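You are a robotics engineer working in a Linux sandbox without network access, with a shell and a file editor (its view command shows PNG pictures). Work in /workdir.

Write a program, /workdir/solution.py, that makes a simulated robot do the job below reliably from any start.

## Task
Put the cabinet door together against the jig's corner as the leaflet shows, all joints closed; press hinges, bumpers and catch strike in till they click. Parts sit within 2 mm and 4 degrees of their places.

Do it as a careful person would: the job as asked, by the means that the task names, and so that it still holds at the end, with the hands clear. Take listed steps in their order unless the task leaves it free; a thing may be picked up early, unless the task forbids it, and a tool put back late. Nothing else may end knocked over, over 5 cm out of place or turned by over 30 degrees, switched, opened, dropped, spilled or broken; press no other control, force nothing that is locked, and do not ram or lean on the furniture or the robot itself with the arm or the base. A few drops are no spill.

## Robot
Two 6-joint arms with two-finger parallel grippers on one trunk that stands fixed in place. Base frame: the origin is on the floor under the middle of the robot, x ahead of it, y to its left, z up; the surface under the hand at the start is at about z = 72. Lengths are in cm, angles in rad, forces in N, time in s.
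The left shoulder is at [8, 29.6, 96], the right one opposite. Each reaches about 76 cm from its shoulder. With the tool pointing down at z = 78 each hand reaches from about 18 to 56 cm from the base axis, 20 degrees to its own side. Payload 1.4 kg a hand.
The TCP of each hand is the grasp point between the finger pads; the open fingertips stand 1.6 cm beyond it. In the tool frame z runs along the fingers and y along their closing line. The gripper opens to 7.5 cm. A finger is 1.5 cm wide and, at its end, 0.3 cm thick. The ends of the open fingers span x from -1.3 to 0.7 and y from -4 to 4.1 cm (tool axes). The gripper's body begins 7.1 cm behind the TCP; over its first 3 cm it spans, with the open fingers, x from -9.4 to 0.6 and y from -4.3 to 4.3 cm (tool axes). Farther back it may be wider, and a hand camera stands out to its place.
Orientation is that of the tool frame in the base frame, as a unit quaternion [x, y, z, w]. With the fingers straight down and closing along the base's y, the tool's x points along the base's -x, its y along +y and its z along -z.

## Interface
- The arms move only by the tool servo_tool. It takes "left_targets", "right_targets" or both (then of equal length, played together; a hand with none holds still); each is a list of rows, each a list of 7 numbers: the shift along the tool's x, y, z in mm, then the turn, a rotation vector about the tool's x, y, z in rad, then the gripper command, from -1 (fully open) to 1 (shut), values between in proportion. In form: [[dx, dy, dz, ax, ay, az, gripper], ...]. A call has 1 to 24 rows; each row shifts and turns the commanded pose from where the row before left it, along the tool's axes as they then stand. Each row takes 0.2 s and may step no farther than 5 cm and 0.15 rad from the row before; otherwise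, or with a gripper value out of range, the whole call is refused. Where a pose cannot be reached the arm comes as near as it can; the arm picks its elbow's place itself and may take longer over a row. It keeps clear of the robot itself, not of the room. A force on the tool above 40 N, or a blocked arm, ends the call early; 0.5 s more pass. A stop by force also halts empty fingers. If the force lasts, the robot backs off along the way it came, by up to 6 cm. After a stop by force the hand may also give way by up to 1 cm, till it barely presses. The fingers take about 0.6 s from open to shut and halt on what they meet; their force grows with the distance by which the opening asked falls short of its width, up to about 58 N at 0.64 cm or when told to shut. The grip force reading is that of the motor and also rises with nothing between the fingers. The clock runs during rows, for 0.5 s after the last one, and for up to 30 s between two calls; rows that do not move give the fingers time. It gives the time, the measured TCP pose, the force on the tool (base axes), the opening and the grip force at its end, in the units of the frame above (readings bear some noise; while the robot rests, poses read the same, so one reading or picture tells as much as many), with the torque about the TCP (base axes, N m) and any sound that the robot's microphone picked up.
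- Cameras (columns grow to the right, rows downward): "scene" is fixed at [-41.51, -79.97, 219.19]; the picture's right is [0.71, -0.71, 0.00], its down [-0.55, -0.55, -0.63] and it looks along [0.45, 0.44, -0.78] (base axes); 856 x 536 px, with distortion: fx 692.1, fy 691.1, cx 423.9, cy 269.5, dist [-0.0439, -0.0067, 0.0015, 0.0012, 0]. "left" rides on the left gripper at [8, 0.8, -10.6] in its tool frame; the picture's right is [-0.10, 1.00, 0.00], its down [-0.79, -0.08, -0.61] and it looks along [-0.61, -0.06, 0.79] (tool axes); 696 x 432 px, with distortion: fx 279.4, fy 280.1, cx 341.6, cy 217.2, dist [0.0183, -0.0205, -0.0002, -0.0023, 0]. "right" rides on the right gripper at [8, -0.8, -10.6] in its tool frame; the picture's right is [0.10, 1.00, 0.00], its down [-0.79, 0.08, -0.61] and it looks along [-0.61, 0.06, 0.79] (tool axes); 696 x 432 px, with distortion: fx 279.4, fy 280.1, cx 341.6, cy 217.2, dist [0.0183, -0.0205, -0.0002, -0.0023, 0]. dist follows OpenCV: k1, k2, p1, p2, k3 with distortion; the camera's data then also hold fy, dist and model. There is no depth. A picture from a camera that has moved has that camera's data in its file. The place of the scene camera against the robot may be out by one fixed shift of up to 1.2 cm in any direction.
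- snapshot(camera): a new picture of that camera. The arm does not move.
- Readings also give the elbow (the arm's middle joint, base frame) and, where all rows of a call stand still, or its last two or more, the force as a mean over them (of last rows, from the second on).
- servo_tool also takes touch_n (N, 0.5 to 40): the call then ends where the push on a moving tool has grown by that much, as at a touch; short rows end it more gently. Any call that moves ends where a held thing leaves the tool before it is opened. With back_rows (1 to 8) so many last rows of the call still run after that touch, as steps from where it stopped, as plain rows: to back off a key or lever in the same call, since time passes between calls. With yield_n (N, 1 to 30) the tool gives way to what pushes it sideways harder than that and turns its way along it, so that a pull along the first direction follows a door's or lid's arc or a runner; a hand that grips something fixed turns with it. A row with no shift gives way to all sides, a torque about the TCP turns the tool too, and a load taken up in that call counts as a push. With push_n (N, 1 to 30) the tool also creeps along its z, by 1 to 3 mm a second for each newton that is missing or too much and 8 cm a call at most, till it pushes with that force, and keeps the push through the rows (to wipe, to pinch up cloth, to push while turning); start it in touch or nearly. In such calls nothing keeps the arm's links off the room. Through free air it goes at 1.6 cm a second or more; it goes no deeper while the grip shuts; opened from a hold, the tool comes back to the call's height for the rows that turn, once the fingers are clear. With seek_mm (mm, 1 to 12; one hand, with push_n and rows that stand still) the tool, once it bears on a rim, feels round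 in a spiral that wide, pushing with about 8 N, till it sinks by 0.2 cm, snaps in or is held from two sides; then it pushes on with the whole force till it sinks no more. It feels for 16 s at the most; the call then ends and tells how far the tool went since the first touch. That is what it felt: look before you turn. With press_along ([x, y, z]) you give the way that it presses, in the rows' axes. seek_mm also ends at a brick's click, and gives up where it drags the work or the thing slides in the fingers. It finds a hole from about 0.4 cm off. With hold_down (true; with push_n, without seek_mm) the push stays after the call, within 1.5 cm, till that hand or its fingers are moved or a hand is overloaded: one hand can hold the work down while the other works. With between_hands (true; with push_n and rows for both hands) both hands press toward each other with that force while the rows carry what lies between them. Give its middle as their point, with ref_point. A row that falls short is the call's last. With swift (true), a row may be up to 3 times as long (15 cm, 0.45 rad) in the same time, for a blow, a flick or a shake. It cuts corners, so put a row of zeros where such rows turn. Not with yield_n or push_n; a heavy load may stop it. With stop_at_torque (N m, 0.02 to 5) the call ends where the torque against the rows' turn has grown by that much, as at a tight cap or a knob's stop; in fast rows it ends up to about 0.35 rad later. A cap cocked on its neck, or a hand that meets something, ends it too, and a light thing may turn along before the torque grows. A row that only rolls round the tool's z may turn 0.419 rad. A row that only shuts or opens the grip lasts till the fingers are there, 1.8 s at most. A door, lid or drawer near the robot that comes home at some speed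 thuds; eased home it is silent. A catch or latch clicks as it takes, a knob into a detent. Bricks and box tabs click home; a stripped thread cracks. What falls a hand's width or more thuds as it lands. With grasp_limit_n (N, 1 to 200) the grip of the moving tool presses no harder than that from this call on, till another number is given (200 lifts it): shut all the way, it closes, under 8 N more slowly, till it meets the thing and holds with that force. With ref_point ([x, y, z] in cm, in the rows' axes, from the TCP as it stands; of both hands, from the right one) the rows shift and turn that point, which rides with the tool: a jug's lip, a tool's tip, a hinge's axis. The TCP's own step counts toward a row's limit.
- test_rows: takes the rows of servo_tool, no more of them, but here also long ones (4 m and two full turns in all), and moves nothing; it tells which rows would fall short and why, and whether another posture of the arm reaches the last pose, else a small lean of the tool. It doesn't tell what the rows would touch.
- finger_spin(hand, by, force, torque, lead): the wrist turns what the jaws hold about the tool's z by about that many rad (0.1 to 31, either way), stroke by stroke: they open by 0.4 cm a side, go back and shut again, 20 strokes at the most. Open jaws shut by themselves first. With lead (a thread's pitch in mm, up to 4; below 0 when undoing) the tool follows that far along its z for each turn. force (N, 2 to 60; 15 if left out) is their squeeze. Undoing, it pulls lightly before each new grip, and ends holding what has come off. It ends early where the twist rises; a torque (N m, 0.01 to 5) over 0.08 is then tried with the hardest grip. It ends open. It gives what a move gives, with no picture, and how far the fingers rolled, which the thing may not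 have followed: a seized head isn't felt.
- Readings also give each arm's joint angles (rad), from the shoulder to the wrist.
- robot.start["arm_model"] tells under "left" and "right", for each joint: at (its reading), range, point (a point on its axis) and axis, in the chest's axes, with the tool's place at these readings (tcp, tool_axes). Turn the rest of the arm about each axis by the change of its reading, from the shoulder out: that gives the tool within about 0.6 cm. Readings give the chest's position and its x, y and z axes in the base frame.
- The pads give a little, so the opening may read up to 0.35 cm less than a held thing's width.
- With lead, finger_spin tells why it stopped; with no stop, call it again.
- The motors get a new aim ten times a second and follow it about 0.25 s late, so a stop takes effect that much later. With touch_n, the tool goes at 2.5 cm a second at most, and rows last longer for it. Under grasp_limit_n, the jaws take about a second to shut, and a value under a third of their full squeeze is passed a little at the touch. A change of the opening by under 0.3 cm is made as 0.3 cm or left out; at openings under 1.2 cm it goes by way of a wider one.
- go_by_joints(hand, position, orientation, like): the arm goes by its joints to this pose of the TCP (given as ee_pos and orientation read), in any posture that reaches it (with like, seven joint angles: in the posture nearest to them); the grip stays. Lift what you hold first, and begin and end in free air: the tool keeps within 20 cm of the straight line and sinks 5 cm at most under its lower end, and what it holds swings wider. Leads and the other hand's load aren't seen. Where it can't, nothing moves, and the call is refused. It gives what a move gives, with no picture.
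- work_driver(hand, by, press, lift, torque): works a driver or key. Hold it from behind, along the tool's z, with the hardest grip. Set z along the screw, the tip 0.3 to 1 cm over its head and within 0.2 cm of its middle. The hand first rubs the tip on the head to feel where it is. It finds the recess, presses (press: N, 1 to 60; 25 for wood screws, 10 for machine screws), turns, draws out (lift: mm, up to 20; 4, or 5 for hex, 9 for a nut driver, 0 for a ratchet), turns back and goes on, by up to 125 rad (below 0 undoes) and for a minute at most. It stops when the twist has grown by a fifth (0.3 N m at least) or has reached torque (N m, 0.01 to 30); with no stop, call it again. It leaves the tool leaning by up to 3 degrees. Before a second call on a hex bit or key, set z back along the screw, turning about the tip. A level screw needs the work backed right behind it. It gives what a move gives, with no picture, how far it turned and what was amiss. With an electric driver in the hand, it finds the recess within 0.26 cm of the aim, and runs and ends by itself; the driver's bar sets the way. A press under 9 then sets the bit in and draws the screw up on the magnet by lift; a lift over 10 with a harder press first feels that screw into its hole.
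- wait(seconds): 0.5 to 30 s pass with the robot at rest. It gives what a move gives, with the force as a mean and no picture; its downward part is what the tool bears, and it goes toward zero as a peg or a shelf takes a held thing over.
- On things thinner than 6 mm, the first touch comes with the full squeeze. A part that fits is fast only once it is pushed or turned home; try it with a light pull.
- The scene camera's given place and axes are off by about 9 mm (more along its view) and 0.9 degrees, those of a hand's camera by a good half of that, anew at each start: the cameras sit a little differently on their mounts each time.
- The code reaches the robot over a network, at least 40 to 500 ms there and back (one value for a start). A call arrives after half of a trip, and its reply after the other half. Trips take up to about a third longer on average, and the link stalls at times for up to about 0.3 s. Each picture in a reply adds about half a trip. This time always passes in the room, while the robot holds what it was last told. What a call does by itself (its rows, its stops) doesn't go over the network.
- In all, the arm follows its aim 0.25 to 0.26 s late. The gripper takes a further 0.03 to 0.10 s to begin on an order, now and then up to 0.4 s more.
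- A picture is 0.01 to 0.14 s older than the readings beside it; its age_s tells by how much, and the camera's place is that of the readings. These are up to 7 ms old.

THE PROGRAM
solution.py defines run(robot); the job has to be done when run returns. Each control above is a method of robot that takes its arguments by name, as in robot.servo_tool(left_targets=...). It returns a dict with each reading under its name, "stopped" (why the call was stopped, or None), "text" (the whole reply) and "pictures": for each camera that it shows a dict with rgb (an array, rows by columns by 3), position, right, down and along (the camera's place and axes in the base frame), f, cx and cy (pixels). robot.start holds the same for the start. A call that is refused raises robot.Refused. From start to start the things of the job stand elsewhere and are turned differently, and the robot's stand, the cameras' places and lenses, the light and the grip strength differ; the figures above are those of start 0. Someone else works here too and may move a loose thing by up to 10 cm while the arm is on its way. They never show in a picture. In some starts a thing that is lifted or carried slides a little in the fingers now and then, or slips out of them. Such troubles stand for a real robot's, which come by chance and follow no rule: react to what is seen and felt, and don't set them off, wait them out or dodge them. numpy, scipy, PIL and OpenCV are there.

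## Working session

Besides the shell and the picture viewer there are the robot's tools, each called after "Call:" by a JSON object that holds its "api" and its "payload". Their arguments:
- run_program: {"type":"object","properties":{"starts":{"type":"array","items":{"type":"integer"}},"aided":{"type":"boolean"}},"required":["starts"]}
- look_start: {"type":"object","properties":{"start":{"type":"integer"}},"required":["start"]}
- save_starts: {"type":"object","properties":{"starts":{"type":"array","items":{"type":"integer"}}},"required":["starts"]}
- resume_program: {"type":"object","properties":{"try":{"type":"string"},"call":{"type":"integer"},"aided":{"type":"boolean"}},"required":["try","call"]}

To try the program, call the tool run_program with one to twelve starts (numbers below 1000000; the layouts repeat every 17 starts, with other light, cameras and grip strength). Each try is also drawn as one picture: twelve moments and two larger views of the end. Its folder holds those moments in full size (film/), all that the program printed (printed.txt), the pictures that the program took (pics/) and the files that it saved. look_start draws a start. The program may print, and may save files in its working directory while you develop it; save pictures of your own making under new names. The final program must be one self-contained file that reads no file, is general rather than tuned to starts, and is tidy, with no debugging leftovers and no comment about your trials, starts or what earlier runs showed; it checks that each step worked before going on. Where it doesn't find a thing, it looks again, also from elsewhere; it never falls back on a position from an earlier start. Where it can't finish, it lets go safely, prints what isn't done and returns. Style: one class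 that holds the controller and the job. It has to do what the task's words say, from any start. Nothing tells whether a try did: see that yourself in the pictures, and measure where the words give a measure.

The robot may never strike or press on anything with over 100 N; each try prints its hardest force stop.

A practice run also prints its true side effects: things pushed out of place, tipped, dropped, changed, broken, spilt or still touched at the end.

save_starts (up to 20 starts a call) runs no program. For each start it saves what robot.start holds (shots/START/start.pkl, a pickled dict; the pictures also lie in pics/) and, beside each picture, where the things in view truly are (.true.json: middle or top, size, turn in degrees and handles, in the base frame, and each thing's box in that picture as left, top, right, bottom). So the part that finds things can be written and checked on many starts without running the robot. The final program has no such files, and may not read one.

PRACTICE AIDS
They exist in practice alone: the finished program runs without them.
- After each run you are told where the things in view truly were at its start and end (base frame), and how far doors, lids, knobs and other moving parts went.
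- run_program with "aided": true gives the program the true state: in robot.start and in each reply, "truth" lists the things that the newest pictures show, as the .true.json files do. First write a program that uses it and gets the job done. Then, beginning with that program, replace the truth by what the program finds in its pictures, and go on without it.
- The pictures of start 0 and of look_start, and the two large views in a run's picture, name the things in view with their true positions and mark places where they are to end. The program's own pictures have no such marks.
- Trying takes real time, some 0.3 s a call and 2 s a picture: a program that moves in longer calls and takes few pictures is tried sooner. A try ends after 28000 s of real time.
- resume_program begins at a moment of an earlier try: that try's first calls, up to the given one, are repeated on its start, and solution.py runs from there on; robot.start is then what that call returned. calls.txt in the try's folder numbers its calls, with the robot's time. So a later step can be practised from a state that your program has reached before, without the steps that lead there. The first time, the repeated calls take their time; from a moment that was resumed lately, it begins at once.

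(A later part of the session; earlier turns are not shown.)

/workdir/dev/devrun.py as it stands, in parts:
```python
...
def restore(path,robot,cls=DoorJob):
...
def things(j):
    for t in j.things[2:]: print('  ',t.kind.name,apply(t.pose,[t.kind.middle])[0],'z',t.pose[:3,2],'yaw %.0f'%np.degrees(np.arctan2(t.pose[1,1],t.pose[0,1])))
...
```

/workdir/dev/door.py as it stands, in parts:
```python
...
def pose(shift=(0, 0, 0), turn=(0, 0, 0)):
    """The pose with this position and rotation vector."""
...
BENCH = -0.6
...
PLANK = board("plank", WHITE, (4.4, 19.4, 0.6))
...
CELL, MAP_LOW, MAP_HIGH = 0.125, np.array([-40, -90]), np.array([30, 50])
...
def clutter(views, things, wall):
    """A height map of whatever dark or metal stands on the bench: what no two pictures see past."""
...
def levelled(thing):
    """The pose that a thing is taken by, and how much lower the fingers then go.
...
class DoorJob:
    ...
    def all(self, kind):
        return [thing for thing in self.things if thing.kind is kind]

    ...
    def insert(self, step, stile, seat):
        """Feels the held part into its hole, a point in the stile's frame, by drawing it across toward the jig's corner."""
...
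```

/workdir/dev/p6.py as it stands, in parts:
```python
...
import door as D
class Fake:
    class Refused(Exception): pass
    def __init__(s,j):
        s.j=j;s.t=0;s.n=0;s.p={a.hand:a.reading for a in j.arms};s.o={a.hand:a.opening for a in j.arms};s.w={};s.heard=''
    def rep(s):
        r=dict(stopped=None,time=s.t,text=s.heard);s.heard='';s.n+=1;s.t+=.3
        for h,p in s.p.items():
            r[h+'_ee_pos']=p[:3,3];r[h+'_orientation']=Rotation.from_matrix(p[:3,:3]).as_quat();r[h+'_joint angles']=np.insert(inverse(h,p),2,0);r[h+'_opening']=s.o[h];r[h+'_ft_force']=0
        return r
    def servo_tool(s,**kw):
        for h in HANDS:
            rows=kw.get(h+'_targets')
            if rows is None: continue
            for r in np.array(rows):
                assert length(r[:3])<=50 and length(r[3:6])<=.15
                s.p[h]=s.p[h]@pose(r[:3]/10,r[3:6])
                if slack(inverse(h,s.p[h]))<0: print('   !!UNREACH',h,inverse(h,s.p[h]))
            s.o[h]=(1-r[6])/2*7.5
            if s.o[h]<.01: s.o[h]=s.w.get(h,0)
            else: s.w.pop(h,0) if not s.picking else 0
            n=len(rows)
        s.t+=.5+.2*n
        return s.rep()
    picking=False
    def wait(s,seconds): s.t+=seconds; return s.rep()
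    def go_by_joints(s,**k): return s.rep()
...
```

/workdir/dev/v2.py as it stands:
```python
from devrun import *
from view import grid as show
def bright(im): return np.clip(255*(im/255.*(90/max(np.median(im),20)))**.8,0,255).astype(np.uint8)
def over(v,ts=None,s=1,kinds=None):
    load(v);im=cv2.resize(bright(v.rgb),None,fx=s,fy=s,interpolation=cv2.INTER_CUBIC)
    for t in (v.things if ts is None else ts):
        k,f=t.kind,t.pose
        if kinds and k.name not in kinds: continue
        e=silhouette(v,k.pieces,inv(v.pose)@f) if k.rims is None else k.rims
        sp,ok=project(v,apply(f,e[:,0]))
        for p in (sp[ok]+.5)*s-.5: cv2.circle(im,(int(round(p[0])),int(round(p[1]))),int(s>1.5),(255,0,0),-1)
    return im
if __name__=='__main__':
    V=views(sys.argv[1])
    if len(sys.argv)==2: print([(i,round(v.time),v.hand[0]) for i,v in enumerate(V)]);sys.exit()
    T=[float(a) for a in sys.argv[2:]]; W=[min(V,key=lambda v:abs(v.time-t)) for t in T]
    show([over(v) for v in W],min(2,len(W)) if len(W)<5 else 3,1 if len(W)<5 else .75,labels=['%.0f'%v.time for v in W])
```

```bash
cd /workdir/dev && sed -i 's/^class Fake:/D.FRICTION[:]=0\nclass Fake:/' p6.py && (timeout 570 python3 p6.py 0 1 > o1.txt 2>&1 &  timeout 570 python3 p6.py 3 16 > o2.txt 2>&1; wait); cat o1.txt o2.txt | cut -c1-170 | grep -v "plan \(plank\|rail\|hinge stile\|catch stile\)"
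```

```text
layout 0 (46.4, 23.8) real
     ROUTE right short 0.30 at 44/75 away 10.5 room 0.15 [ -0.717 -46.329   6.412] [-20.775 -73.737  20.159] dt 2.0 
     ROUTE left short 0.20 at 34/75 away 13.8 room 0.25 [-19.768 -36.667   5.933] [ -9.    -13.645   5.12 ] dt 2.0 held
     ROUTE right short 0.79 at 2/75 away 0.7 room -0.94 [-20.726 -73.654  20.164] [-16.415 -43.436   6.793] dt 1.7 
     ROUTE right short 0.16 at 66/75 away 2.8 room 0.10 [-13.916 -23.122   6.516] [-20.775 -73.737  20.159] dt 1.7 
   DRAG [1.5 0.  0. ]
  [350]  fingertips 1 [ 0. -0. -1.] 9.1
     ROUTE right short 1.45 at 39/75 away 15.4 room -1.00 [-20.799 -73.68   20.167] [-15.157 -51.116   5.518] dt 1.6 
   DRAG [-1.5  0.   0. ]
  [387]  fingertips 1 [ 0. -0. -1.] 5.8
     ROUTE right short 0.20 at 10/25 away 3.9 room 0.25 [-17.307 -51.349   4.87 ] [-12.753 -53.46   12.243] dt 1.4 
   DRAG [1.5 0.  0. ]
  [413]  fingertips 1 [ 0. -0. -1.] 5.8
   DRAG [-1.5  0.   0. ]
  [441]  fingertips 1 [ 0. -0. -1.] 5.8
     ROUTE right short 0.20 at 10/25 away 3.9 room 0.25 [-17.307 -51.349   4.87 ] [-12.753 -53.46   12.243] dt 1.2 
   DRAG [1.5 0.  0. ]
  [467]  fingertips 1 [ 0. -0. -1.] 5.8
   DRAG [-1.5  0.   0. ]
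  [494]  fingertips 1 [ 0. -0. -1.] 5.8
     ROUTE right short 0.20 at 10/25 away 3.9 room 0.25 [-17.307 -51.349   4.87 ] [-12.753 -53.46   12.243] dt 1.5 
   DRAG [1.5 0.  0. ]
  [521]  fingertips 1 [ 0. -0. -1.] 5.8
   DRAG [-1.5  0.   0. ]
  [548]  fingertips 1 [ 0. -0. -1.] 5.8
     ROUTE right short 0.20 at 10/25 away 3.9 room 0.25 [-17.307 -51.349   4.87 ] [-12.753 -53.46   12.243] dt 1.5 
  [575] FAILED RuntimeError('no hand gets the plank to its place')
   DRAG [1.5 0.  0. ]
  [585]  fingertips 1 [ 0. -0. -1.] 5.8
   DRAG [-1.5  0.   0. ]
  [612]  fingertips 1 [ 0. -0. -1.] 5.8
     ROUTE right short 0.20 at 10/25 away 3.9 room 0.25 [-17.307 -51.349   4.87 ] [-12.753 -53.46   12.243] dt 1.5 
   DRAG [1.5 0.  0. ]
  [639]  fingertips 1 [ 0. -0. -1.] 5.8
   DRAG [-1.5  0.   0. ]
  [666]  fingertips 1 [ 0. -0. -1.] 5.8
     ROUTE right short 0.20 at 10/25 away 3.9 room 0.25 [-17.307 -51.349   4.87 ] [-12.753 -53.46   12.243] dt 2.2 
   DRAG [1.5 0.  0. ]
  [692]  fingertips 1 [ 0. -0. -1.] 5.8
   DRAG [-1.5  0.   0. ]
  [720]  fingertips 1 [ 0. -0. -1.] 5.8
     ROUTE right short 0.20 at 10/25 away 3.9 room 0.25 [-17.307 -51.349   4.87 ] [-12.753 -53.46   12.243] dt 1.6 
   DRAG [1.5 0.  0. ]
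  [746]  fingertips 1 [ 0. -0. -1.] 5.8
   DRAG [-1.5  0.   0. ]
  [774]  fingertips 1 [ 0. -0. -1.] 5.8
     ROUTE right short 0.20 at 10/25 away 3.9 room 0.25 [-17.307 -51.349   4.87 ] [-12.753 -53.46   12.243] dt 1.9 
  [800] FAILED RuntimeError('no hand gets the plank to its place')
   DRAG [1.5 0.  0. ]
  [810]  fingertips 1 [ 0. -0. -1.] 5.8
   DRAG [-1.5  0.   0. ]
  [838]  fingertips 1 [ 0. -0. -1.] 5.8
     ROUTE right short 0.20 at 10/25 away 3.9 room 0.25 [-17.307 -51.349   4.87 ] [-12.753 -53.46   12.243] dt 2.9 
   DRAG [1.5 0.  0. ]
  [864]  fingertips 1 [ 0. -0. -1.] 5.8
   DRAG [-1.5  0.   0. ]
  [892]  fingertips 1 [ 0. -0. -1.] 5.8
     ROUTE right short 0.20 at 10/25 away 3.9 room 0.25 [-17.307 -51.349   4.87 ] [-12.753 -53.46   12.243] dt 1.4 
   DRAG [1.5 0.  0. ]
  [918]  fingertips 1 [ 0. -0. -1.] 5.8
   DRAG [-1.5  0.   0. ]
  [945]  fingertips 1 [ 0. -0. -1.] 5.8
     ROUTE right short 0.20 at 10/25 away 3.9 room 0.25 [-17.307 -51.349   4.87 ] [-12.753 -53.46   12.243] dt 1.8 
   DRAG [1.5 0.  0. ]
  [972]  fingertips 1 [ 0. -0. -1.] 5.8
   DRAG [-1.5  0.   0. ]
  [999]  fingertips 1 [ 0. -0. -1.] 5.8
     ROUTE right short 0.20 at 10/25 away 3.9 room 0.25 [-17.307 -51.349   4.87 ] [-12.753 -53.46   12.243] dt 1.5 
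  [1026] FAILED RuntimeError('no hand gets the plank to its place')
   DRAG [1.5 0.  0. ]
  [1036]  fingertips 1 [ 0. -0. -1.] 5.8
   DRAG [-1.5  0.   0. ]
  [1063]  fingertips 1 [ 0. -0. -1.] 5.8
     ROUTE right short 0.20 at 10/25 away 3.9 room 0.25 [-17.307 -51.349   4.87 ] [-12.753 -53.46   12.243] dt 1.9 
   DRAG [1.5 0.  0. ]
  [1090]  fingertips 1 [ 0. -0. -1.] 5.8
   DRAG [-1.5  0.   0. ]
  [1117]  fingertips 1 [ 0. -0. -1.] 5.8
     ROUTE right short 0.20 at 10/25 away 3.9 room 0.25 [-17.307 -51.349   4.87 ] [-12.753 -53.46   12.243] dt 2.1 
   DRAG [1.5 0.  0. ]
  [1144]  fingertips 1 [ 0. -0. -1.] 5.8
   DRAG [-1.5  0.   0. ]
  [1171]  fingertips 1 [ 0. -0. -1.] 5.8
     ROUTE right short 0.20 at 10/25 away 3.9 room 0.25 [-17.307 -51.349   4.87 ] [-12.753 -53.46   12.243] dt 1.8 
   DRAG [1.5 0.  0. ]
  [1197]  fingertips 1 [ 0. -0. -1.] 5.8
   DRAG [-1.5  0.   0. ]
  [1225]  fingertips 1 [ 0. -0. -1.] 5.8
     ROUTE right short 0.20 at 10/25 away 3.9 room 0.25 [-17.307 -51.349   4.87 ] [-12.753 -53.46   12.243] dt 1.5 
  [1251] FAILED RuntimeError('no hand gets the plank to its place')
FAIL no hand gets the plank to its place
cpu 192 calls 590 t 1251
layout 1 (56.4, 18.8) real
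  [0] plan bumper l 36.9 = 3.9+1.7+1.1+30.2 stage [-21.5  11.3   0.1] 0.0 z [-0.03 -0.13 -0.99] [-0.11  0.07 -0.99] cam 0.1 0.1 w 1.4 1.9 
  [720] plan hinge r 18.1 = 1.7+1.5+1.2+13.6 stage [-14.  -25.5   3.1] 1.0 z [ 0.12 -0.01 -0.99] [ 0.07 -0.11 -0.99] cam -0.1 -0.1 w 1.7 1.9 
  [720] plan hinge r 22.2 = 4.3+2.3+1.5+14.1 stage [-14.  -25.5   3.1] 1.0 z [ 0.3  -0.56 -0.77] [ 0.    0.92 -0.38] cam -0.6 0.9 w 1.7 1.9 
  [720] plan hinge r 18.1 = 1.7+1.5+1.2+13.6 stage [-14.  -25.5   3.1] 1.0 z [ 0.12 -0.01 -0.99] [ 0.07 -0.11 -0.99] cam -0.1 -0.1 w 1.7 1.9 
  [753] plan hinge l 6.2 = 3.0+1.0+2.2+0.0 GOAL [-2.2 -6.   1.9] 1.0 z [ 0.13 -0.22 -0.97] [ 0.26  0.   -0.97] cam -0.3 -0.3 w 1.7 1.9 
     static 24 N q3 0.88
  [790]  fingertips 0 [ 0.17  0.   -0.98] 2.1
     static 25 N q3 0.81
  [805] plan hinge r 27.1 = 4.3+2.3+1.5+19.0 stage [-14.  -25.5   3.1] 1.0 z [ 0.3  -0.56 -0.77] [ 0.    0.92 -0.38] cam -0.6 0.9 w 1.7 1.9 
  [846] plan hinge l 11.0 = 4.4+1.0+5.5+0.0 GOAL [ -2.2 -22.    1.9] 1.0 z [ 0.   -0.61 -0.79] [ 0.61  0.   -0.79] cam -0.6 -0.6 w 1.7 1.9 
     static 19 N q3 0.97
  [886]  fingertips 1 [ 0.34  0.   -0.94] 9.9
     static 23 N q3 0.94
  [913] plan catch strike r 22.0 = 10.6+0.2+11.3+0.0 GOAL [-21.2 -14.    2.3] 1.0 z [ 0.71  0.02 -0.71] [ 0.18  0.68 -0.71] cam -0.7 -0.7 w 1.8 1.9 
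  [948]  fingertips 1 [ 0.13  0.22 -0.97] 4.6
     static 27 N q3 1.52
  [963] plan bumper l inf = inf+2.4+inf+0.0 GOAL [-21.2  -2.5   1.9] 1.0 z [-0.38  0.92  0.  ] [-0.    0.61  0.79] cam 0.0 0.6 w 1.4 0.6 
  [963] plan bumper l inf = inf+2.4+inf+0.0 GOAL [-21.2  -2.5   1.9] 1.0 z [-0.74 -0.68  0.  ] [-0.    0.61  0.79] cam 0.0 0.6 w 1.4 0.6 
  [963] plan bumper l 23.7 = 13.0+2.3+8.4+0.0 GOAL [-21.2  -2.5   2.3] 1.0 z [ 0.61 -0.35 -0.71] [-0.18 -0.68 -0.71] cam -0.7 0.7 w 1.4 1.1 
  [1010]  fingertips 0 [ 0.26  0.   -0.97] 4.2
     static 40 N q3 2.17
  [1027] plan bumper r 33.0 = 4.3+0.0+1.2+27.4 stage [ -1.5 -34.7   0.1] 0.0 z [ 0.02  0.13 -0.99] [-0.    0.13 -0.99] cam 0.1 0.1 w 1.4 0.6 
  [1073] plan bumper r 19.4 = 2.2+2.1+15.2+0.0 GOAL [-21.2 -25.5   2.3] 1.0 z [ 0.    0.61 -0.79] [-0.21  0.77 -0.61] cam 0.6 -0.8 w 1.4 0.6 
  [1116]  fingertips 1 [-0.07  0.25 -0.97] 4.1
     static 33 N q3 1.92
cpu 130 calls 555 t 1234
layout 3 (61.4, 18.8) real
  [0] plan bumper r 32.7 = 1.6+0.0+1.1+30.0 stage [-24.  -55.4   0.1] 0.0 z [ 0. -0. -1.] [-0. -0. -1.] cam -0.0 -0.0 w 1.4 1.9 
  [726] plan hinge r 24.8 = 5.5+1.0+1.7+16.5 stage [-14.  -25.5   3.1] 1.0 z [ 0.7   0.02 -0.71] [ 0.    0.87 -0.5 ] cam -0.7 0.9 w 1.7 1.9 
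  [726] plan hinge r 24.8 = 5.5+1.0+1.7+16.5 stage [-14.  -25.5   3.1] 1.0 z [ 0.7   0.02 -0.71] [ 0.    0.87 -0.5 ] cam -0.7 0.9 w 1.7 1.9 
  [762] plan hinge l 8.8 = 3.8+1.0+4.0+0.0 GOAL [-2.2 -6.   1.9] 1.0 z [-0.   -0.5  -0.87] [ 0.5   0.   -0.87] cam -0.5 -0.5 w 1.7 1.1 
     static 20 N q3 1.14
  [802]  fingertips 0 [ 0.34  0.   -0.94] 6.1
     static 22 N q3 0.87
  [816] plan hinge r 83.9 = 39.1+1.8+3.2+39.9 stage [-21.5  11.3   1.3] -0.3 z [ 0.66 -0.12 -0.74] [ 0.33  0.58 -0.74] cam -0.7 -0.7 w 1.7 4.3 SKEW -60
     ROUTE right short 0.20 at 62/75 away 15.2 room 0.25 [-33.338 -68.418  19.982] [ 12.37  -57.508   4.55 ] dt 2.4 
  [897] plan hinge l 32.1 = 5.4+1.8+2.6+22.4 stage [-24.   18.2   0.6] 1.0 z [ 0.35  0.61 -0.71] [-0.   -0.87 -0.5 ] cam -0.7 0.9 w 1.7 1.9 
     ROUTE left short 1.09 at 37/75 away 13.5 room -0.64 [-24.143   6.731   5.266] [-24.     19.565   8.674] dt 1.4 held
  [932] plan hinge l 14.1 = 5.7+1.0+7.4+0.0 GOAL [ -2.2 -22.    1.9] 1.0 z [ 0.    0.71 -0.71] [ 0.71  0.   -0.71] cam -0.7 -0.7 w 1.7 1.9 
     ROUTE left short 1.34 at 44/75 away 5.9 room -0.89 [-24.003  19.57   10.199] [-24.001  18.304   9.734] dt 1.8 
     static 14 N q3 0.89
  [970]  fingertips 1 [ 0.42  0.   -0.91] 12.7
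     static 21 N q3 0.82
  [997] plan catch strike r 22.9 = 11.5+0.2+11.3+0.0 GOAL [-21.2 -14.    2.3] 1.0 z [ 0.7   0.08 -0.71] [ 0.18  0.68 -0.71] cam -0.7 -0.7 w 1.8 1.9 
  [1031]  fingertips 1 [ 0.13  0.22 -0.97] 4.2
     static 25 N q3 1.39
  [1046] plan bumper l inf = inf+2.4+inf+0.0 GOAL [-21.2  -2.5   1.9] 1.0 z [-0.13 -0.99  0.  ] [-0.    0.61  0.79] cam 0.0 0.6 w 1.4 0.6 
  [1046] plan bumper l inf = inf+2.4+inf+0.0 GOAL [-21.2  -2.5   1.9] 1.0 z [ 0.54 -0.84  0.  ] [-0.    0.61  0.79] cam 0.0 0.6 w 1.4 0.6 
  [1046] plan bumper r 34.6 = 1.3+4.0+1.3+28.0 stage [-14.  -18.6   1.9] 0.0 z [-0.22 -0.13 -0.97] [-0. -0. -1.] cam 0.3 0.0 w 2.0 1.9 
  [1088] plan bumper l 20.0 = 2.8+2.1+15.1+0.0 GOAL [-21.2  -2.5   2.3] 1.0 z [ 0.53  0.3  -0.79] [-0.21 -0.77 -0.61] cam 0.6 -0.8 w 1.4 1.1 
  [1140]  fingertips 0 [-0.07 -0.25 -0.97] 4.1
     static 35 N q3 1.90
  [1154] plan bumper r 33.5 = 3.4+0.6+1.5+28.1 stage [-14.  -18.6   1.9] 0.0 z [ 0.24 -0.09 -0.97] [ 0.13 -0.22 -0.97] cam -0.3 -0.3 w 1.4 1.9 
  [1206] plan bumper r 20.1 = 2.8+2.1+15.1+0.0 GOAL [-21.2 -25.5   2.3] 1.0 z [-0.3   0.53 -0.79] [-0.    0.79 -0.61] cam 0.6 -0.8 w 1.4 1.1 
  [1248]  fingertips 1 [-0.07  0.25 -0.97] 4.0
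     static 30 N q3 1.77
cpu 147 calls 604 t 1364
layout 16 (51.4, 23.8) real
  [0] plan catch strike l 14.1 = 1.2+0.5+1.1+11.2 stage [-11.5  22.8   0.2] 1.0 z [-0.14 -0.22 -0.97] [-0.   -0.26 -0.97] cam 0.3 0.3 w 1.8 1.9 
     ROUTE right short 0.27 at 65/75 away 3.0 room 0.03 [ -1.972 -46.287   5.882] [-24.376 -74.427  19.897] dt 2.1 
     ROUTE right short 0.70 at 0/25 away 0.0 room -1.00 [-24.373 -74.419  19.896] [-19.421 -54.227   6.353] dt 2.2 
     ROUTE right short 0.06 at 48/75 away 2.1 room 0.06 [-16.8   -23.094   6.532] [-24.376 -74.427  19.897] dt 2.3 
  [687] plan hinge r 33.1 = 1.5+1.0+1.4+29.2 stage [ -1.5 -53.1   1.3] -0.3 z [-0.02  0.   -1.  ] [ 0.  0. -1.] cam 0.0 -0.0 w 1.7 1.9 
  [687] plan hinge r 33.1 = 1.5+1.0+1.4+29.2 stage [ -1.5 -53.1   1.3] -0.3 z [-0.02  0.   -1.  ] [ 0.  0. -1.] cam 0.0 -0.0 w 1.7 1.9 
     ROUTE right short 1.45 at 38/75 away 15.8 room -1.00 [-24.368 -74.404  19.898] [  0.621 -53.622   6.337] dt 1.4 
     ROUTE right short 0.11 at 5/75 away 2.1 room 0.00 [  0.626 -53.6     5.334] [ -1.5   -48.899   4.202] dt 2.0 held
  [730] plan hinge r 20.7 = 4.5+1.8+2.3+12.2 stage [-14.  -25.5   3.1] 1.0 z [ 0.   -0.61 -0.79] [-0.46  0.8  -0.38] cam -0.6 0.9 w 1.7 1.9 
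  [771] plan hinge l 4.8 = 1.8+1.5+1.5+0.0 GOAL [-2.2 -6.   1.9] 1.0 z [ 0.07 -0.11 -0.99] [ 0.13  0.   -0.99] cam -0.1 -0.1 w 1.7 1.9 
     ROUTE right short 0.20 at 47/75 away 4.6 room 0.25 [-13.294 -26.738  12.699] [-24.376 -74.427  19.897] dt 1.6 
     static 27 N q3 1.23
  [808]  fingertips 0 [ 0.17  0.   -0.98] 1.6
     static 28 N q3 1.44
  [822] plan hinge r 43.4 = 9.1+1.8+2.7+29.8 stage [ -1.5 -53.1   1.3] -0.3 z [ 0.35  0.62 -0.7 ] [ 0.61 -0.35 -0.71] cam -0.7 -0.7 w 1.7 1.8 SKEW -20
     ROUTE right short 0.21 at 27/75 away 3.2 room 0.12 [-24.29  -74.312  19.898] [ 14.977 -41.652   5.637] dt 2.1 
  [879] plan hinge r 21.2 = 4.1+1.8+2.3+13.1 stage [-14.  -25.5   3.1] 1.0 z [ 0.53 -0.3  -0.79] [-0.46  0.8  -0.38] cam -0.6 0.9 w 1.7 1.9 
  [918] plan hinge l 5.7 = 2.6+1.0+2.1+0.0 GOAL [ -2.2 -22.    1.9] 1.0 z [ 0.13 -0.22 -0.97] [ 0.26  0.   -0.97] cam -0.3 -0.3 w 1.7 1.9 
     ROUTE right short 0.20 at 47/75 away 4.6 room 0.25 [-13.294 -26.737  12.699] [-24.376 -74.427  19.897] dt 1.6 
     static 24 N q3 0.89
  [955]  fingertips 0 [ 0.17  0.   -0.98] 1.9
     static 24 N q3 0.84
  [969] plan catch strike l 3.2 = 1.3+0.5+1.4+0.0 GOAL [-21.2 -14.    2.3] 1.0 z [ 0.03 -0.13 -0.99] [-0.11 -0.07 -0.99] cam 0.1 0.1 w 1.8 1.1 
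  [1004]  fingertips 0 [ 0.18  0.18 -0.97] 3.9
     static 40 N q3 2.13
  [1018] plan bumper l inf = inf+2.4+inf+0.0 GOAL [-21.2  -2.5   1.9] 1.0 z [-0.47  0.88  0.  ] [-0.    0.61  0.79] cam 0.0 0.6 w 1.4 0.6 
  [1018] plan bumper l inf = inf+2.4+inf+0.0 GOAL [-21.2  -2.5   1.9] 1.0 z [-0.22  0.98  0.  ] [-0.    0.61  0.79] cam 0.0 0.6 w 1.4 0.6 
  [1018] plan bumper r 34.8 = 1.6+0.0+1.2+32.1 stage [-14.  -20.9   1.9] 0.0 z [ 0. -0. -1.] [ 0. -0. -1.] cam -0.0 -0.0 w 1.4 1.9 
     ROUTE right short 0.22 at 30/75 away 3.2 room 0.12 [-24.289 -74.31   19.898] [-17.825 -60.507   6.605] dt 1.5 
  [1065] plan bumper l 23.5 = 12.8+2.3+8.4+0.0 GOAL [-21.2  -2.5   2.3] 1.0 z [ 0.61 -0.35 -0.71] [-0.18 -0.68 -0.71] cam -0.7 0.7 w 1.4 1.1 
     ROUTE right short 0.20 at 47/75 away 4.0 room 0.25 [-14.536 -20.603   7.221] [-24.376 -74.427  19.897] dt 1.6 
  [1115]  fingertips 0 [ 0.18  0.18 -0.97] 4.4
     static 49 N q3 2.43
  [1131] plan bumper r 22.1 = 4.8+2.1+15.1+0.0 GOAL [-21.2 -25.5   2.3] 1.0 z [ 0.47 -0.39 -0.79] [-0.21  0.77 -0.61] cam 0.6 -0.8 w 1.4 0.6 
     ROUTE right short 0.05 at 26/75 away 1.9 room 0.03 [-24.295 -74.333  19.897] [ -3.555 -41.798   6.463] dt 1.3 
  [1182]  fingertips 1 [-0.13  0.22 -0.97] 4.5
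     static 33 N q3 1.93
     ROUTE right short 0.08 at 48/75 away 2.2 room 0.06 [-17.33  -17.014  12.178] [-24.376 -74.427  19.897] dt 2.1 
cpu 162 calls 585 t 1300
```

```bash
cd /workdir/dev && grep -n "plan plank" o1.txt | head -8 | cut -c1-200; cat > /tmp/a.py <<'E'
import sys; sys.path.insert(0,'/workdir/dev')
from devrun import *
for s in (34,50):
    j=restore(f'/workdir/runs/037_start{s}/ck_cal.pkl',None);things(j)
    for t in j.all(PLANK): print(t.pose[2],levelled(t)[0][2])
    lab,n=ndimage.label((j.clutter>BENCH)&(j.clutter<50))
    for i,sl in enumerate(ndimage.find_objects(lab)):
        print('blob',[(MAP_LOW[k]+CELL*sl[k].start,MAP_LOW[k]+CELL*sl[k].stop) for k in (0,1)],j.clutter[sl][lab[sl]==i+1].max())
E
python3 /tmp/a.py; cat t4.py | head -30
```

```text
7:  [178] plan plank r 6.7 = 2.2+2.8+1.7+0.0 GOAL [ -9.  -15.3   0.9] 1.0 z [ 0.26  0.02 -0.97] [ 0.    0.26 -0.97] cam -0.3 -0.3 w 4.4 1.1 
8:  [178] plan plank r 5.7 = 1.2+2.8+1.7+0.0 GOAL [ -9.  -15.3   0.9] 1.0 z [ 0.26  0.02 -0.97] [ 0.    0.26 -0.97] cam -0.3 -0.3 w 4.4 1.9 
9:  [178] plan plank l 7.1 = 4.1+1.9+1.1+0.0 GOAL [ -9.  -15.3   0.9] 1.0 z [-0.    0.02 -1.  ] [-0. -0. -1.] cam 0.0 -0.0 w 4.4 1.9 
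10:  [178] plan plank l 7.1 = 4.1+1.9+1.1+0.0 GOAL [ -9.  -15.3   0.9] 1.0 z [-0.    0.02 -1.  ] [-0. -0. -1.] cam 0.0 -0.0 w 4.4 1.9 
12:  [256] plan plank r 5.9 = 1.1+2.5+2.2+0.0 GOAL [-13.  -15.3   0.9] 1.0 z [ 0.13  0.01 -0.99] [ 0.    0.13 -0.99] cam -0.1 -0.1 w 4.4 1.9 
13:  [256] plan plank r 4.8 = 1.1+1.4+2.2+0.0 GOAL [-13.  -15.3   0.9] 1.0 z [ 0.    0.02 -1.  ] [ 0.  0. -1.] cam -0.0 -0.0 w 4.4 1.9 
14:  [256] plan plank r 4.8 = 1.1+1.4+2.2+0.0 GOAL [-13.  -15.3   0.9] 1.0 z [ 0.    0.02 -1.  ] [ 0.  0. -1.] cam -0.0 -0.0 w 4.4 1.9 
17:  [350] plan plank l inf = inf+7.4+inf+0.0 GOAL [-16.2 -16.9   0.9] 1.0 z [-0.71 -0.05 -0.71] [-0.   -0.71 -0.71] cam 0.7 0.7 w 4.4 0.6 
   hinge stile [-7.88 15.28  0.35] z [0. 0. 1.] yaw -177
   catch stile [-15.18   4.33   0.35] z [0. 0. 1.] yaw 180
   rail [-18.52  26.39   0.35] z [0. 0. 1.] yaw 95
   rail [-1.42 25.59  0.35] z [0. 0. 1.] yaw 77
   plank [-15.01 -51.2    0.62] z [0. 0. 1.] yaw 4
   plank [-16.26 -43.41   0.59] z [-0.   -0.02  1.  ] yaw -180
   plank [-18.11 -36.69   0.73] z [ 0.   -0.02  1.  ] yaw 176
   block [  5.96 -44.16   0.15] z [0. 0. 1.] yaw 90
   hinge [-16.8  -60.25   0.74] z [-0.59  0.76 -0.27] yaw 39
   hinge [ 14.86 -43.89   0.79] z [ 0.63  0.73 -0.25] yaw -41
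   bumper [ -0.32 -36.82   0.04] z [-0.7  -0.71  0.  ] yaw 135
   bumper [  0.61 -49.81   0.15] z [-0.78 -0.63  0.  ] yaw 129
   catch strike [  3.77 -60.3    0.44] z [0. 0. 1.] yaw 88
[ 0.   -0.    1.    0.62] [ 0.   -0.    1.    0.62]
[ 0.02 -0.    1.    0.59] [ 0.02 -0.    1.    0.59]
[0.02 0.01 1.   0.73] [0.02 0.01 1.   0.73]
blob [(np.float64(-40.0), np.float64(-37.5)), (np.float64(37.125), np.float64(38.5))] 0.3
blob [(np.float64(-40.0), np.float64(-39.5)), (np.float64(43.75), np.float64(44.625))] 0.3
blob [(np.float64(-37.125), np.float64(-35.125)), (np.float64(37.125), np.float64(38.375))] 0.3
blob [(np.float64(-36.375), np.float64(-35.125)), (np.float64(43.5), np.float64(44.875))] 0.3
blob [(np.float64(-36.125), np.float64(-35.25)), (np.float64(-62.375), np.float64(-61.125))] 0.3
blob [(np.float64(-35.5), np.float64(-33.0)), (np.float64(30.75), np.float64(32.0))] 0.3
blob [(np.float64(-35.0), np.float64(-34.25)), (np.float64(-74.75), np.float64(-74.0))] 0.3
blob [(np.float64(-34.875), np.float64(-34.0)), (np.float64(37.125), np.float64(38.0))] 0.3
blob [(np.float64(-34.5), np.float64(-32.125)), (np.float64(-68.5), np.float64(-67.25))] 0.3
blob [(np.float64(-34.25), np.float64(-28.25)), (np.float64(36.5), np.float64(50.0))] 0.3
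blob [(np.float64(-32.625), np.float64(-31.75)), (np.float64(22.125), np.float64(22.875))] 0.3
blob [(np.float64(-32.625), np.float64(-30.625)), (np.float64(30.75), np.float64(32.0))] 0.3
blob [(np.float64(-32.125), np.float64(-30.0)), (np.float64(15.625), np.float64(17.0))] 0.3
blob [(np.float64(-31.875), np.float64(-30.75)), (np.float64(17.875), np.float64(18.625))] 0.3
blob [(np.float64(-31.625), np.float64(-4.125)), (np.float64(-87.375), np.float64(-42.25))] 30.0
blob [(np.float64(-29.875), np.float64(-27.5)), (np.float64(-90.0), np.float64(-87.125))] 0.3
blob [(np.float64(-29.875), np.float64(-27.125)), (np.float64(-20.5), np.float64(-14.875))] 0.3
blob [(np.float64(-28.875), np.float64(-7.125)), (np.float64(-40.0), np.float64(-32.75))] 1.7
blob [(np.float64(-28.5), np.float64(-27.75)), (np.float64(35.375), np.float64(36.25))] 0.3
blob [(np.float64(-28.125), np.float64(-26.25)), (np.float64(41.625), np.float64(42.875))] 0.3
blob [(np.float64(-27.75), np.float64(-27.5)), (np.float64(1.75), np.float64(2.0))] 0.7
blob [(np.float64(-27.75), np.float64(-27.5)), (np.float64(5.75), np.float64(6.0))] 0.7
blob [(np.float64(-27.5), np.float64(-27.25)), (np.float64(3.5), np.float64(3.75))] 0.7
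blob [(np.float64(-27.25), np.float64(-26.5)), (np.float64(1.75), np.float64(2.0))] 0.7
blob [(np.float64(-27.25), np.float64(-27.0)), (np.float64(5.75), np.float64(6.0))] 0.7
blob [(np.float64(-27.0), np.float64(-5.5)), (np.float64(-45.875), np.float64(-40.5))] 0.7
blob [(np.float64(-26.75), np.float64(-26.5)), (np.float64(3.75), np.float64(4.0))] 0.7
blob [(np.float64(-26.25), np.float64(-19.5)), (np.float64(-30.25), np.float64(-14.0))] 30.0
blob [(np.float64(-26.0), np.float64(-25.75)), (np.float64(-24.5), np.float64(-24.25))] 0.7
blob [(np.float64(-25.75), np.float64(-23.25)), (np.float64(47.0), np.float64(50.0))] 0.3
blob [(np.float64(-25.5), np.float64(-24.0)), (np.float64(41.75), np.float64(42.875))] 0.3
blob [(np.float64(-25.0), np.float64(-24.75)), (np.float64(26.5), np.float64(26.75))] 0.7
blob [(np.float64(-24.75), np.float64(-24.25)), (np.float64(-30.25), np.float64(-30.0))] 9.2
blob [(np.float64(-24.75), np.float64(-24.5)), (np.float64(26.75), np.float64(27.0))] 0.7
blob [(np.float64(-24.25), np.float64(-23.5)), (np.float64(26.75), np.float64(27.25))] 1.2
blob [(np.float64(-24.0), np.float64(-23.0)), (np.float64(0.5), np.float64(1.75))] 2.7
blob [(np.float64(-23.25), np.float64(-18.0)), (np.float64(27.0), np.float64(28.75))] 1.7
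blob [(np.float64(-22.5), np.float64(-3.5)), (np.float64(-90.0), np.float64(-70.75))] 30.0
blob [(np.float64(-22.5), np.float64(-21.75)), (np.float64(-47.5), np.float64(-46.5))] 2.7
blob [(np.float64(-22.25), np.float64(-22.0)), (np.float64(-14.75), np.float64(-14.5))] 2.7
blob [(np.float64(-22.0), np.float64(-16.25)), (np.float64(-77.25), np.float64(-69.75))] 8.2
blob [(np.float64(-21.25), np.float64(-21.0)), (np.float64(-13.25), np.float64(-13.0))] 0.7
blob [(np.float64(-20.75), np.float64(-20.25)), (np.float64(-20.0), np.float64(-19.25))] 1.2
blob [(np.float64(-20.75), np.float64(-20.0)), (np.float64(41.75), np.float64(42.5))] 0.3
blob [(np.float64(-20.5), np.float64(-20.0)), (np.float64(-21.0), np.float64(-20.25))] 1.7
blob [(np.float64(-20.25), np.float64(-20.0)), (np.float64(-21.25), np.float64(-21.0))] 0.7
blob [(np.float64(-20.0), np.float64(-19.75)), (np.float64(-24.0), np.float64(-23.75))] 0.7
blob [(np.float64(-20.0), np.float64(-19.75)), (np.float64(14.75), np.float64(15.0))] 0.7
blob [(np.float64(-20.0), np.float64(-19.5)), (np.float64(27.25), np.float64(27.5))] 1.7
blob [(np.float64(-19.75), np.float64(-19.5)), (np.float64(-14.5), np.float64(-14.25))] 0.7
blob [(np.float64(-19.5), np.float64(-18.0)), (np.float64(-59.0), np.float64(-56.75))] 30.0
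blob [(np.float64(-19.5), np.float64(-18.75)), (np.float64(14.75), np.float64(15.0))] 0.7
blob [(np.float64(-19.25), np.float64(-19.0)), (np.float64(13.75), np.float64(14.0))] 0.7
blob [(np.float64(-19.25), np.float64(-18.25)), (np.float64(41.375), np.float64(42.5))] 0.3
blob [(np.float64(-18.25), np.float64(-18.0)), (np.float64(-71.25), np.float64(-71.0))] 0.7
blob [(np.float64(-18.0), np.float64(-16.75)), (np.float64(-15.75), np.float64(-15.25))] 1.2
blob [(np.float64(-17.75), np.float64(-17.5)), (np.float64(-81.0), np.float64(-80.75))] 0.7
blob [(np.float64(-17.75), np.float64(-17.25)), (np.float64(-60.25), np.float64(-58.75))] 30.0
blob [(np.float64(-17.75), np.float64(-17.5)), (np.float64(-57.75), np.float64(-57.5))] 30.0
blob [(np.float64(-17.75), np.float64(-17.25)), (np.float64(-16.0), np.float64(-15.75))] 0.7
blob [(np.float64(-17.5), np.float64(-17.25)), (np.float64(-81.25), np.float64(-81.0))] 9.2
blob [(np.float64(-17.25), np.float64(-17.0)), (np.float64(-60.75), np.float64(-60.0))] 11.2
blob [(np.float64(-17.25), np.float64(-17.0)), (np.float64(-16.25), np.float64(-16.0))] 1.7
blob [(np.float64(-17.0), np.float64(-16.75)), (np.float64(-61.0), np.float64(-60.75))] 30.0
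blob [(np.float64(-16.75), np.float64(-16.5)), (np.float64(-14.75), np.float64(-14.5))] 0.7
blob [(np.float64(-15.25), np.float64(-14.75)), (np.float64(25.5), np.float64(26.0))] 1.2
blob [(np.float64(-14.75), np.float64(-12.25)), (np.float64(25.0), np.float64(27.0))] 2.7
blob [(np.float64(-14.625), np.float64(-11.25)), (np.float64(33.625), np.float64(49.75))] 0.3
blob [(np.float64(-13.25), np.float64(-13.0)), (np.float64(4.75), np.float64(5.0))] 0.7
blob [(np.float64(-12.75), np.float64(-12.5)), (np.float64(4.75), np.float64(5.0))] 0.7
blob [(np.float64(-12.0), np.float64(-11.25)), (np.float64(4.5), np.float64(4.75))] 0.7
blob [(np.float64(-11.75), np.float64(-11.5)), (np.float64(5.75), np.float64(6.0))] 0.7
blob [(np.float64(-11.5), np.float64(-10.25)), (np.float64(31.875), np.float64(33.25))] 0.3
blob [(np.float64(-10.75), np.float64(-10.25)), (np.float64(5.5), np.float64(5.75))] 0.7
blob [(np.float64(-10.25), np.float64(-9.75)), (np.float64(-47.25), np.float64(-46.75))] 1.2
blob [(np.float64(-9.5), np.float64(-7.75)), (np.float64(-73.25), np.float64(-70.75))] 2.2
blob [(np.float64(-9.5), np.float64(-9.25)), (np.float64(-71.75), np.float64(-71.5))] 0.7
blob [(np.float64(-9.0), np.float64(-8.5)), (np.float64(-77.0), np.float64(-76.5))] 3.7
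blob [(np.float64(-9.0), np.float64(-8.75)), (np.float64(-74.25), np.float64(-73.25))] 1.2
blob [(np.float64(-9.0), np.float64(-8.75)), (np.float64(-70.5), np.float64(-70.25))] 0.7
blob [(np.float64(-8.75), np.float64(-8.5)), (np.float64(-74.5), np.float64(-74.25))] 0.7
blob [(np.float64(-8.75), np.float64(-8.5)), (np.float64(-70.75), np.float64(-70.5))] 0.7
blob [(np.float64(-8.5), np.float64(-7.5)), (np.float64(-76.75), np.float64(-75.5))] 0.7
blob [(np.float64(-8.25), np.float64(-8.0)), (np.float64(-72.25), np.float64(-71.75))] 1.7
blob [(np.float64(-3.0), np.float64(19.75)), (np.float64(-90.0), np.float64(-68.0))] 30.0
blob [(np.float64(-3.0), np.float64(0.5)), (np.float64(-67.25), np.float64(-61.5))] 10.2
blob [(np.float64(1.75), np.float64(9.75)), (np.float64(8.5), np.float64(10.25))] 4.2
blob [(np.float64(11.0), np.float64(12.0)), (np.float64(9.75), np.float64(10.25))] 0.7
blob [(np.float64(12.25), np.float64(17.5)), (np.float64(9.75), np.float64(10.25))] 0.7
blob [(np.float64(17.25), np.float64(17.5)), (np.float64(-73.25), np.float64(-73.0))] 0.7
blob [(np.float64(17.5), np.float64(17.75)), (np.float64(9.75), np.float64(10.0))] 0.7
blob [(np.float64(17.75), np.float64(18.75)), (np.float64(10.0), np.float64(10.5))] 0.7
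blob [(np.float64(19.0), np.float64(19.25)), (np.float64(10.0), np.float64(10.25))] 0.7
   hinge stile [-13.31  17.83   0.35] z [0. 0. 1.] yaw 180
   catch stile [-13.4    7.42   0.35] z [0. 0. 1.] yaw 177
   rail [-20.84  25.83   0.35] z [0. 0. 1.] yaw 78
   rail [ 9.67 21.36  0.35] z [0. 0. 1.] yaw 62
   plank [-16.57 -45.09   0.8 ] z [ 0.02 -0.01  1.  ] yaw -180
   plank [-16.82 -36.45   0.67] z [ 0.01 -0.02  1.  ] yaw -6
   plank [-18.98 -54.06   0.53] z [ 0.03 -0.19  0.98] yaw -3
   block [  5.85 -44.45   0.15] z [0. 0. 1.] yaw 90
   hinge [ -0.77 -54.44   0.71] z [ 0.83  0.49 -0.27] yaw -59
   hinge [ 15.74 -39.15   0.45] z [-0.15 -0.95 -0.27] yaw 171
   bumper [-17.38 -60.71   0.31] z [-0.91  0.41  0.  ] yaw 66
   bumper [ -2.73 -42.49   0.21] z [-0.77  0.64  0.  ] yaw 50
   catch strike [ -7.54 -25.61   1.11] z [0. 0. 1.] yaw 88
[0.01 0.02 1.   0.8 ] [0.01 0.02 1.   0.8 ]
[-0.02 -0.01  1.    0.67] [-0.02 -0.01  1.    0.67]
[-0.18 -0.04  0.98  0.53] [-0.15 -0.04  0.99  0.81]
blob [(np.float64(-40.0), np.float64(-39.25)), (np.float64(24.75), np.float64(25.875))] 0.3
blob [(np.float64(-40.0), np.float64(-39.5)), (np.float64(37.625), np.float64(38.375))] 0.3
blob [(np.float64(-40.0), np.float64(-32.125)), (np.float64(32.875), np.float64(50.0))] 0.3
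blob [(np.float64(-39.75), np.float64(-39.0)), (np.float64(31.0), np.float64(32.125))] 0.3
blob [(np.float64(-38.0), np.float64(-37.125)), (np.float64(31.0), np.float64(32.125))] 0.3
blob [(np.float64(-35.75), np.float64(-34.25)), (np.float64(31.0), np.float64(32.125))] 0.3
blob [(np.float64(-30.625), np.float64(-22.25)), (np.float64(-90.0), np.float64(-64.75))] 0.7
blob [(np.float64(-29.75), np.float64(-8.0)), (np.float64(-57.125), np.float64(-50.875))] 0.7
blob [(np.float64(-27.625), np.float64(-5.875)), (np.float64(-40.0), np.float64(-32.875))] 1.2
blob [(np.float64(-27.25), np.float64(-5.75)), (np.float64(-47.75), np.float64(-42.5))] 1.2
blob [(np.float64(-26.0), np.float64(-24.75)), (np.float64(-29.75), np.float64(-28.5))] 1.2
blob [(np.float64(-22.5), np.float64(-21.75)), (np.float64(-50.125), np.float64(-48.25))] 0.3
blob [(np.float64(-22.5), np.float64(-21.75)), (np.float64(-41.5), np.float64(-40.375))] 0.3
blob [(np.float64(-22.25), np.float64(-16.5)), (np.float64(-90.0), np.float64(-79.5))] 30.0
blob [(np.float64(-22.25), np.float64(-21.75)), (np.float64(-40.0), np.float64(-39.75))] 1.7
blob [(np.float64(-22.0), np.float64(-18.5)), (np.float64(-77.25), np.float64(-70.25))] 8.7
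blob [(np.float64(-19.25), np.float64(-19.0)), (np.float64(-82.75), np.float64(-82.5))] 1.7
blob [(np.float64(-19.25), np.float64(-16.75)), (np.float64(-77.5), np.float64(-72.25))] 2.2
blob [(np.float64(-19.25), np.float64(-19.0)), (np.float64(-72.25), np.float64(-72.0))] 0.7
blob [(np.float64(-19.0), np.float64(-18.75)), (np.float64(-72.5), np.float64(-72.25))] 1.2
blob [(np.float64(-19.0), np.float64(-18.75)), (np.float64(-71.75), np.float64(-71.5))] 0.7
blob [(np.float64(-18.75), np.float64(-18.0)), (np.float64(-86.5), np.float64(-85.25))] 9.2
blob [(np.float64(-18.75), np.float64(-18.5)), (np.float64(-81.25), np.float64(-81.0))] 1.2
blob [(np.float64(-18.5), np.float64(-18.25)), (np.float64(-76.75), np.float64(-76.5))] 1.2
blob [(np.float64(-18.25), np.float64(-17.75)), (np.float64(-77.5), np.float64(-76.75))] 1.2
blob [(np.float64(-18.25), np.float64(-18.0)), (np.float64(-76.5), np.float64(-75.75))] 2.2
blob [(np.float64(-17.5), np.float64(-17.25)), (np.float64(-75.0), np.float64(-74.75))] 0.7
blob [(np.float64(-14.25), np.float64(-13.75)), (np.float64(-90.0), np.float64(-89.5))] 8.2
blob [(np.float64(-13.5), np.float64(-13.25)), (np.float64(-89.5), np.float64(-89.0))] 0.7
blob [(np.float64(-12.5), np.float64(-7.5)), (np.float64(-89.0), np.float64(-79.75))] 30.0
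blob [(np.float64(-12.25), np.float64(-10.25)), (np.float64(-76.25), np.float64(-72.25))] 6.2
blob [(np.float64(-12.0), np.float64(-10.0)), (np.float64(-90.0), np.float64(-88.75))] 30.0
blob [(np.float64(-11.5), np.float64(-11.25)), (np.float64(-72.25), np.float64(-72.0))] 1.2
blob [(np.float64(-11.0), np.float64(-10.75)), (np.float64(-76.0), np.float64(-75.5))] 0.7
blob [(np.float64(-10.75), np.float64(-10.0)), (np.float64(-77.5), np.float64(-76.5))] 0.7
blob [(np.float64(-10.5), np.float64(-9.625)), (np.float64(-49.625), np.float64(-48.0))] 0.3
blob [(np.float64(-10.25), np.float64(-10.0)), (np.float64(-87.0), np.float64(-86.75))] 0.7
blob [(np.float64(-10.25), np.float64(-10.0)), (np.float64(-82.0), np.float64(-81.75))] 1.2
blob [(np.float64(-10.25), np.float64(-10.0)), (np.float64(-75.0), np.float64(-74.0))] 0.7
blob [(np.float64(-10.25), np.float64(-10.0)), (np.float64(-73.5), np.float64(-73.0))] 1.7
blob [(np.float64(-10.0), np.float64(-9.75)), (np.float64(-87.25), np.float64(-87.0))] 0.7
blob [(np.float64(-10.0), np.float64(-9.75)), (np.float64(-86.25), np.float64(-86.0))] 1.2
blob [(np.float64(-10.0), np.float64(-9.75)), (np.float64(-77.75), np.float64(-77.5))] 0.7
blob [(np.float64(-9.5), np.float64(-9.0)), (np.float64(-90.0), np.float64(-89.25))] 30.0
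blob [(np.float64(-9.5), np.float64(-9.25)), (np.float64(-86.25), np.float64(-86.0))] 2.7
blob [(np.float64(-9.5), np.float64(-9.25)), (np.float64(-81.5), np.float64(-81.25))] 2.2
blob [(np.float64(-9.5), np.float64(-9.25)), (np.float64(-77.5), np.float64(-77.25))] 0.7
blob [(np.float64(-9.0), np.float64(-8.75)), (np.float64(-89.5), np.float64(-89.25))] 6.7
blob [(np.float64(-9.0), np.float64(-8.5)), (np.float64(-89.0), np.float64(-88.25))] 0.7
blob [(np.float64(-9.0), np.float64(-8.75)), (np.float64(-80.25), np.float64(-80.0))] 0.7
blob [(np.float64(-9.0), np.float64(-8.5)), (np.float64(-73.5), np.float64(-72.75))] 1.2
blob [(np.float64(-8.75), np.float64(-5.25)), (np.float64(-90.0), np.float64(-89.0))] 30.0
blob [(np.float64(-8.5), np.float64(-7.0)), (np.float64(-87.75), np.float64(-86.25))] 30.0
blob [(np.float64(-8.5), np.float64(-8.0)), (np.float64(-81.0), np.float64(-80.5))] 2.2
blob [(np.float64(-8.5), np.float64(-8.25)), (np.float64(-80.25), np.float64(-80.0))] 0.7
blob [(np.float64(-8.5), np.float64(-8.0)), (np.float64(-77.25), np.float64(-77.0))] 0.7
blob [(np.float64(-8.5), np.float64(-8.25)), (np.float64(-73.0), np.float64(-72.75))] 1.2
blob [(np.float64(-8.25), np.float64(-7.25)), (np.float64(-88.75), np.float64(-87.75))] 30.0
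blob [(np.float64(-8.25), np.float64(-7.75)), (np.float64(-86.5), np.float64(-86.25))] 2.2
blob [(np.float64(-8.25), np.float64(-8.0)), (np.float64(-73.25), np.float64(-73.0))] 1.2
blob [(np.float64(-8.0), np.float64(-7.5)), (np.float64(-77.25), np.float64(-76.75))] 0.7
blob [(np.float64(-7.75), np.float64(-7.5)), (np.float64(-86.25), np.float64(-86.0))] 1.7
blob [(np.float64(-7.5), np.float64(-7.25)), (np.float64(-83.0), np.float64(-82.75))] 0.7
blob [(np.float64(-7.5), np.float64(-7.25)), (np.float64(-76.0), np.float64(-75.75))] 0.7
blob [(np.float64(-4.5), np.float64(-4.25)), (np.float64(-90.0), np.float64(-89.5))] 8.2
blob [(np.float64(-4.25), np.float64(-3.75)), (np.float64(-55.75), np.float64(-55.25))] 6.2
blob [(np.float64(-4.0), np.float64(-3.75)), (np.float64(-56.25), np.float64(-56.0))] 6.2
blob [(np.float64(-3.0), np.float64(19.0)), (np.float64(-90.0), np.float64(-68.5))] 30.0
blob [(np.float64(-3.0), np.float64(0.75)), (np.float64(-66.5), np.float64(-62.25))] 9.2
blob [(np.float64(-1.75), np.float64(-1.0)), (np.float64(-90.0), np.float64(-89.25))] 7.2
blob [(np.float64(0.0), np.float64(0.25)), (np.float64(-66.75), np.float64(-66.5))] 0.7
blob [(np.float64(0.25), np.float64(0.5)), (np.float64(-67.0), np.float64(-66.75))] 0.7
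blob [(np.float64(11.0), np.float64(11.25)), (np.float64(-74.0), np.float64(-73.75))] 5.2
blob [(np.float64(19.0), np.float64(19.25)), (np.float64(-77.75), np.float64(-77.5))] 0.7
from v2 import *
ims=[];labs=[]
for r in ('34','35','36','37','39','43','45','50'):
    j=restore(f'/workdir/runs/037_start{r}/ck_cal.pkl',None)
    vs=j.left.views+j.right.views+[load(v) for v in views('037_start'+r) if v.bench is not None][:7]
    c=clutter(vs,j.things,j.wall)
    im=cv2.applyColorMap((np.clip((c+0.6)/14,0,1)**.5*255).astype(np.uint8),cv2.COLORMAP_VIRIDIS)[...,::-1].copy()
    for t in j.things:
        for p in placed(t.kind,t.pose):
            cv2.polylines(im,[cv2.convexHull(np.round((p[:,1::-1]-MAP_LOW[::-1])/CELL).astype(np.int32))],True,(255,255,255),1)
    ims.append(im[::-1,::-1][30:500,120:1100].copy());labs.append(r)
show(ims,2,.8,labels=labs)
```

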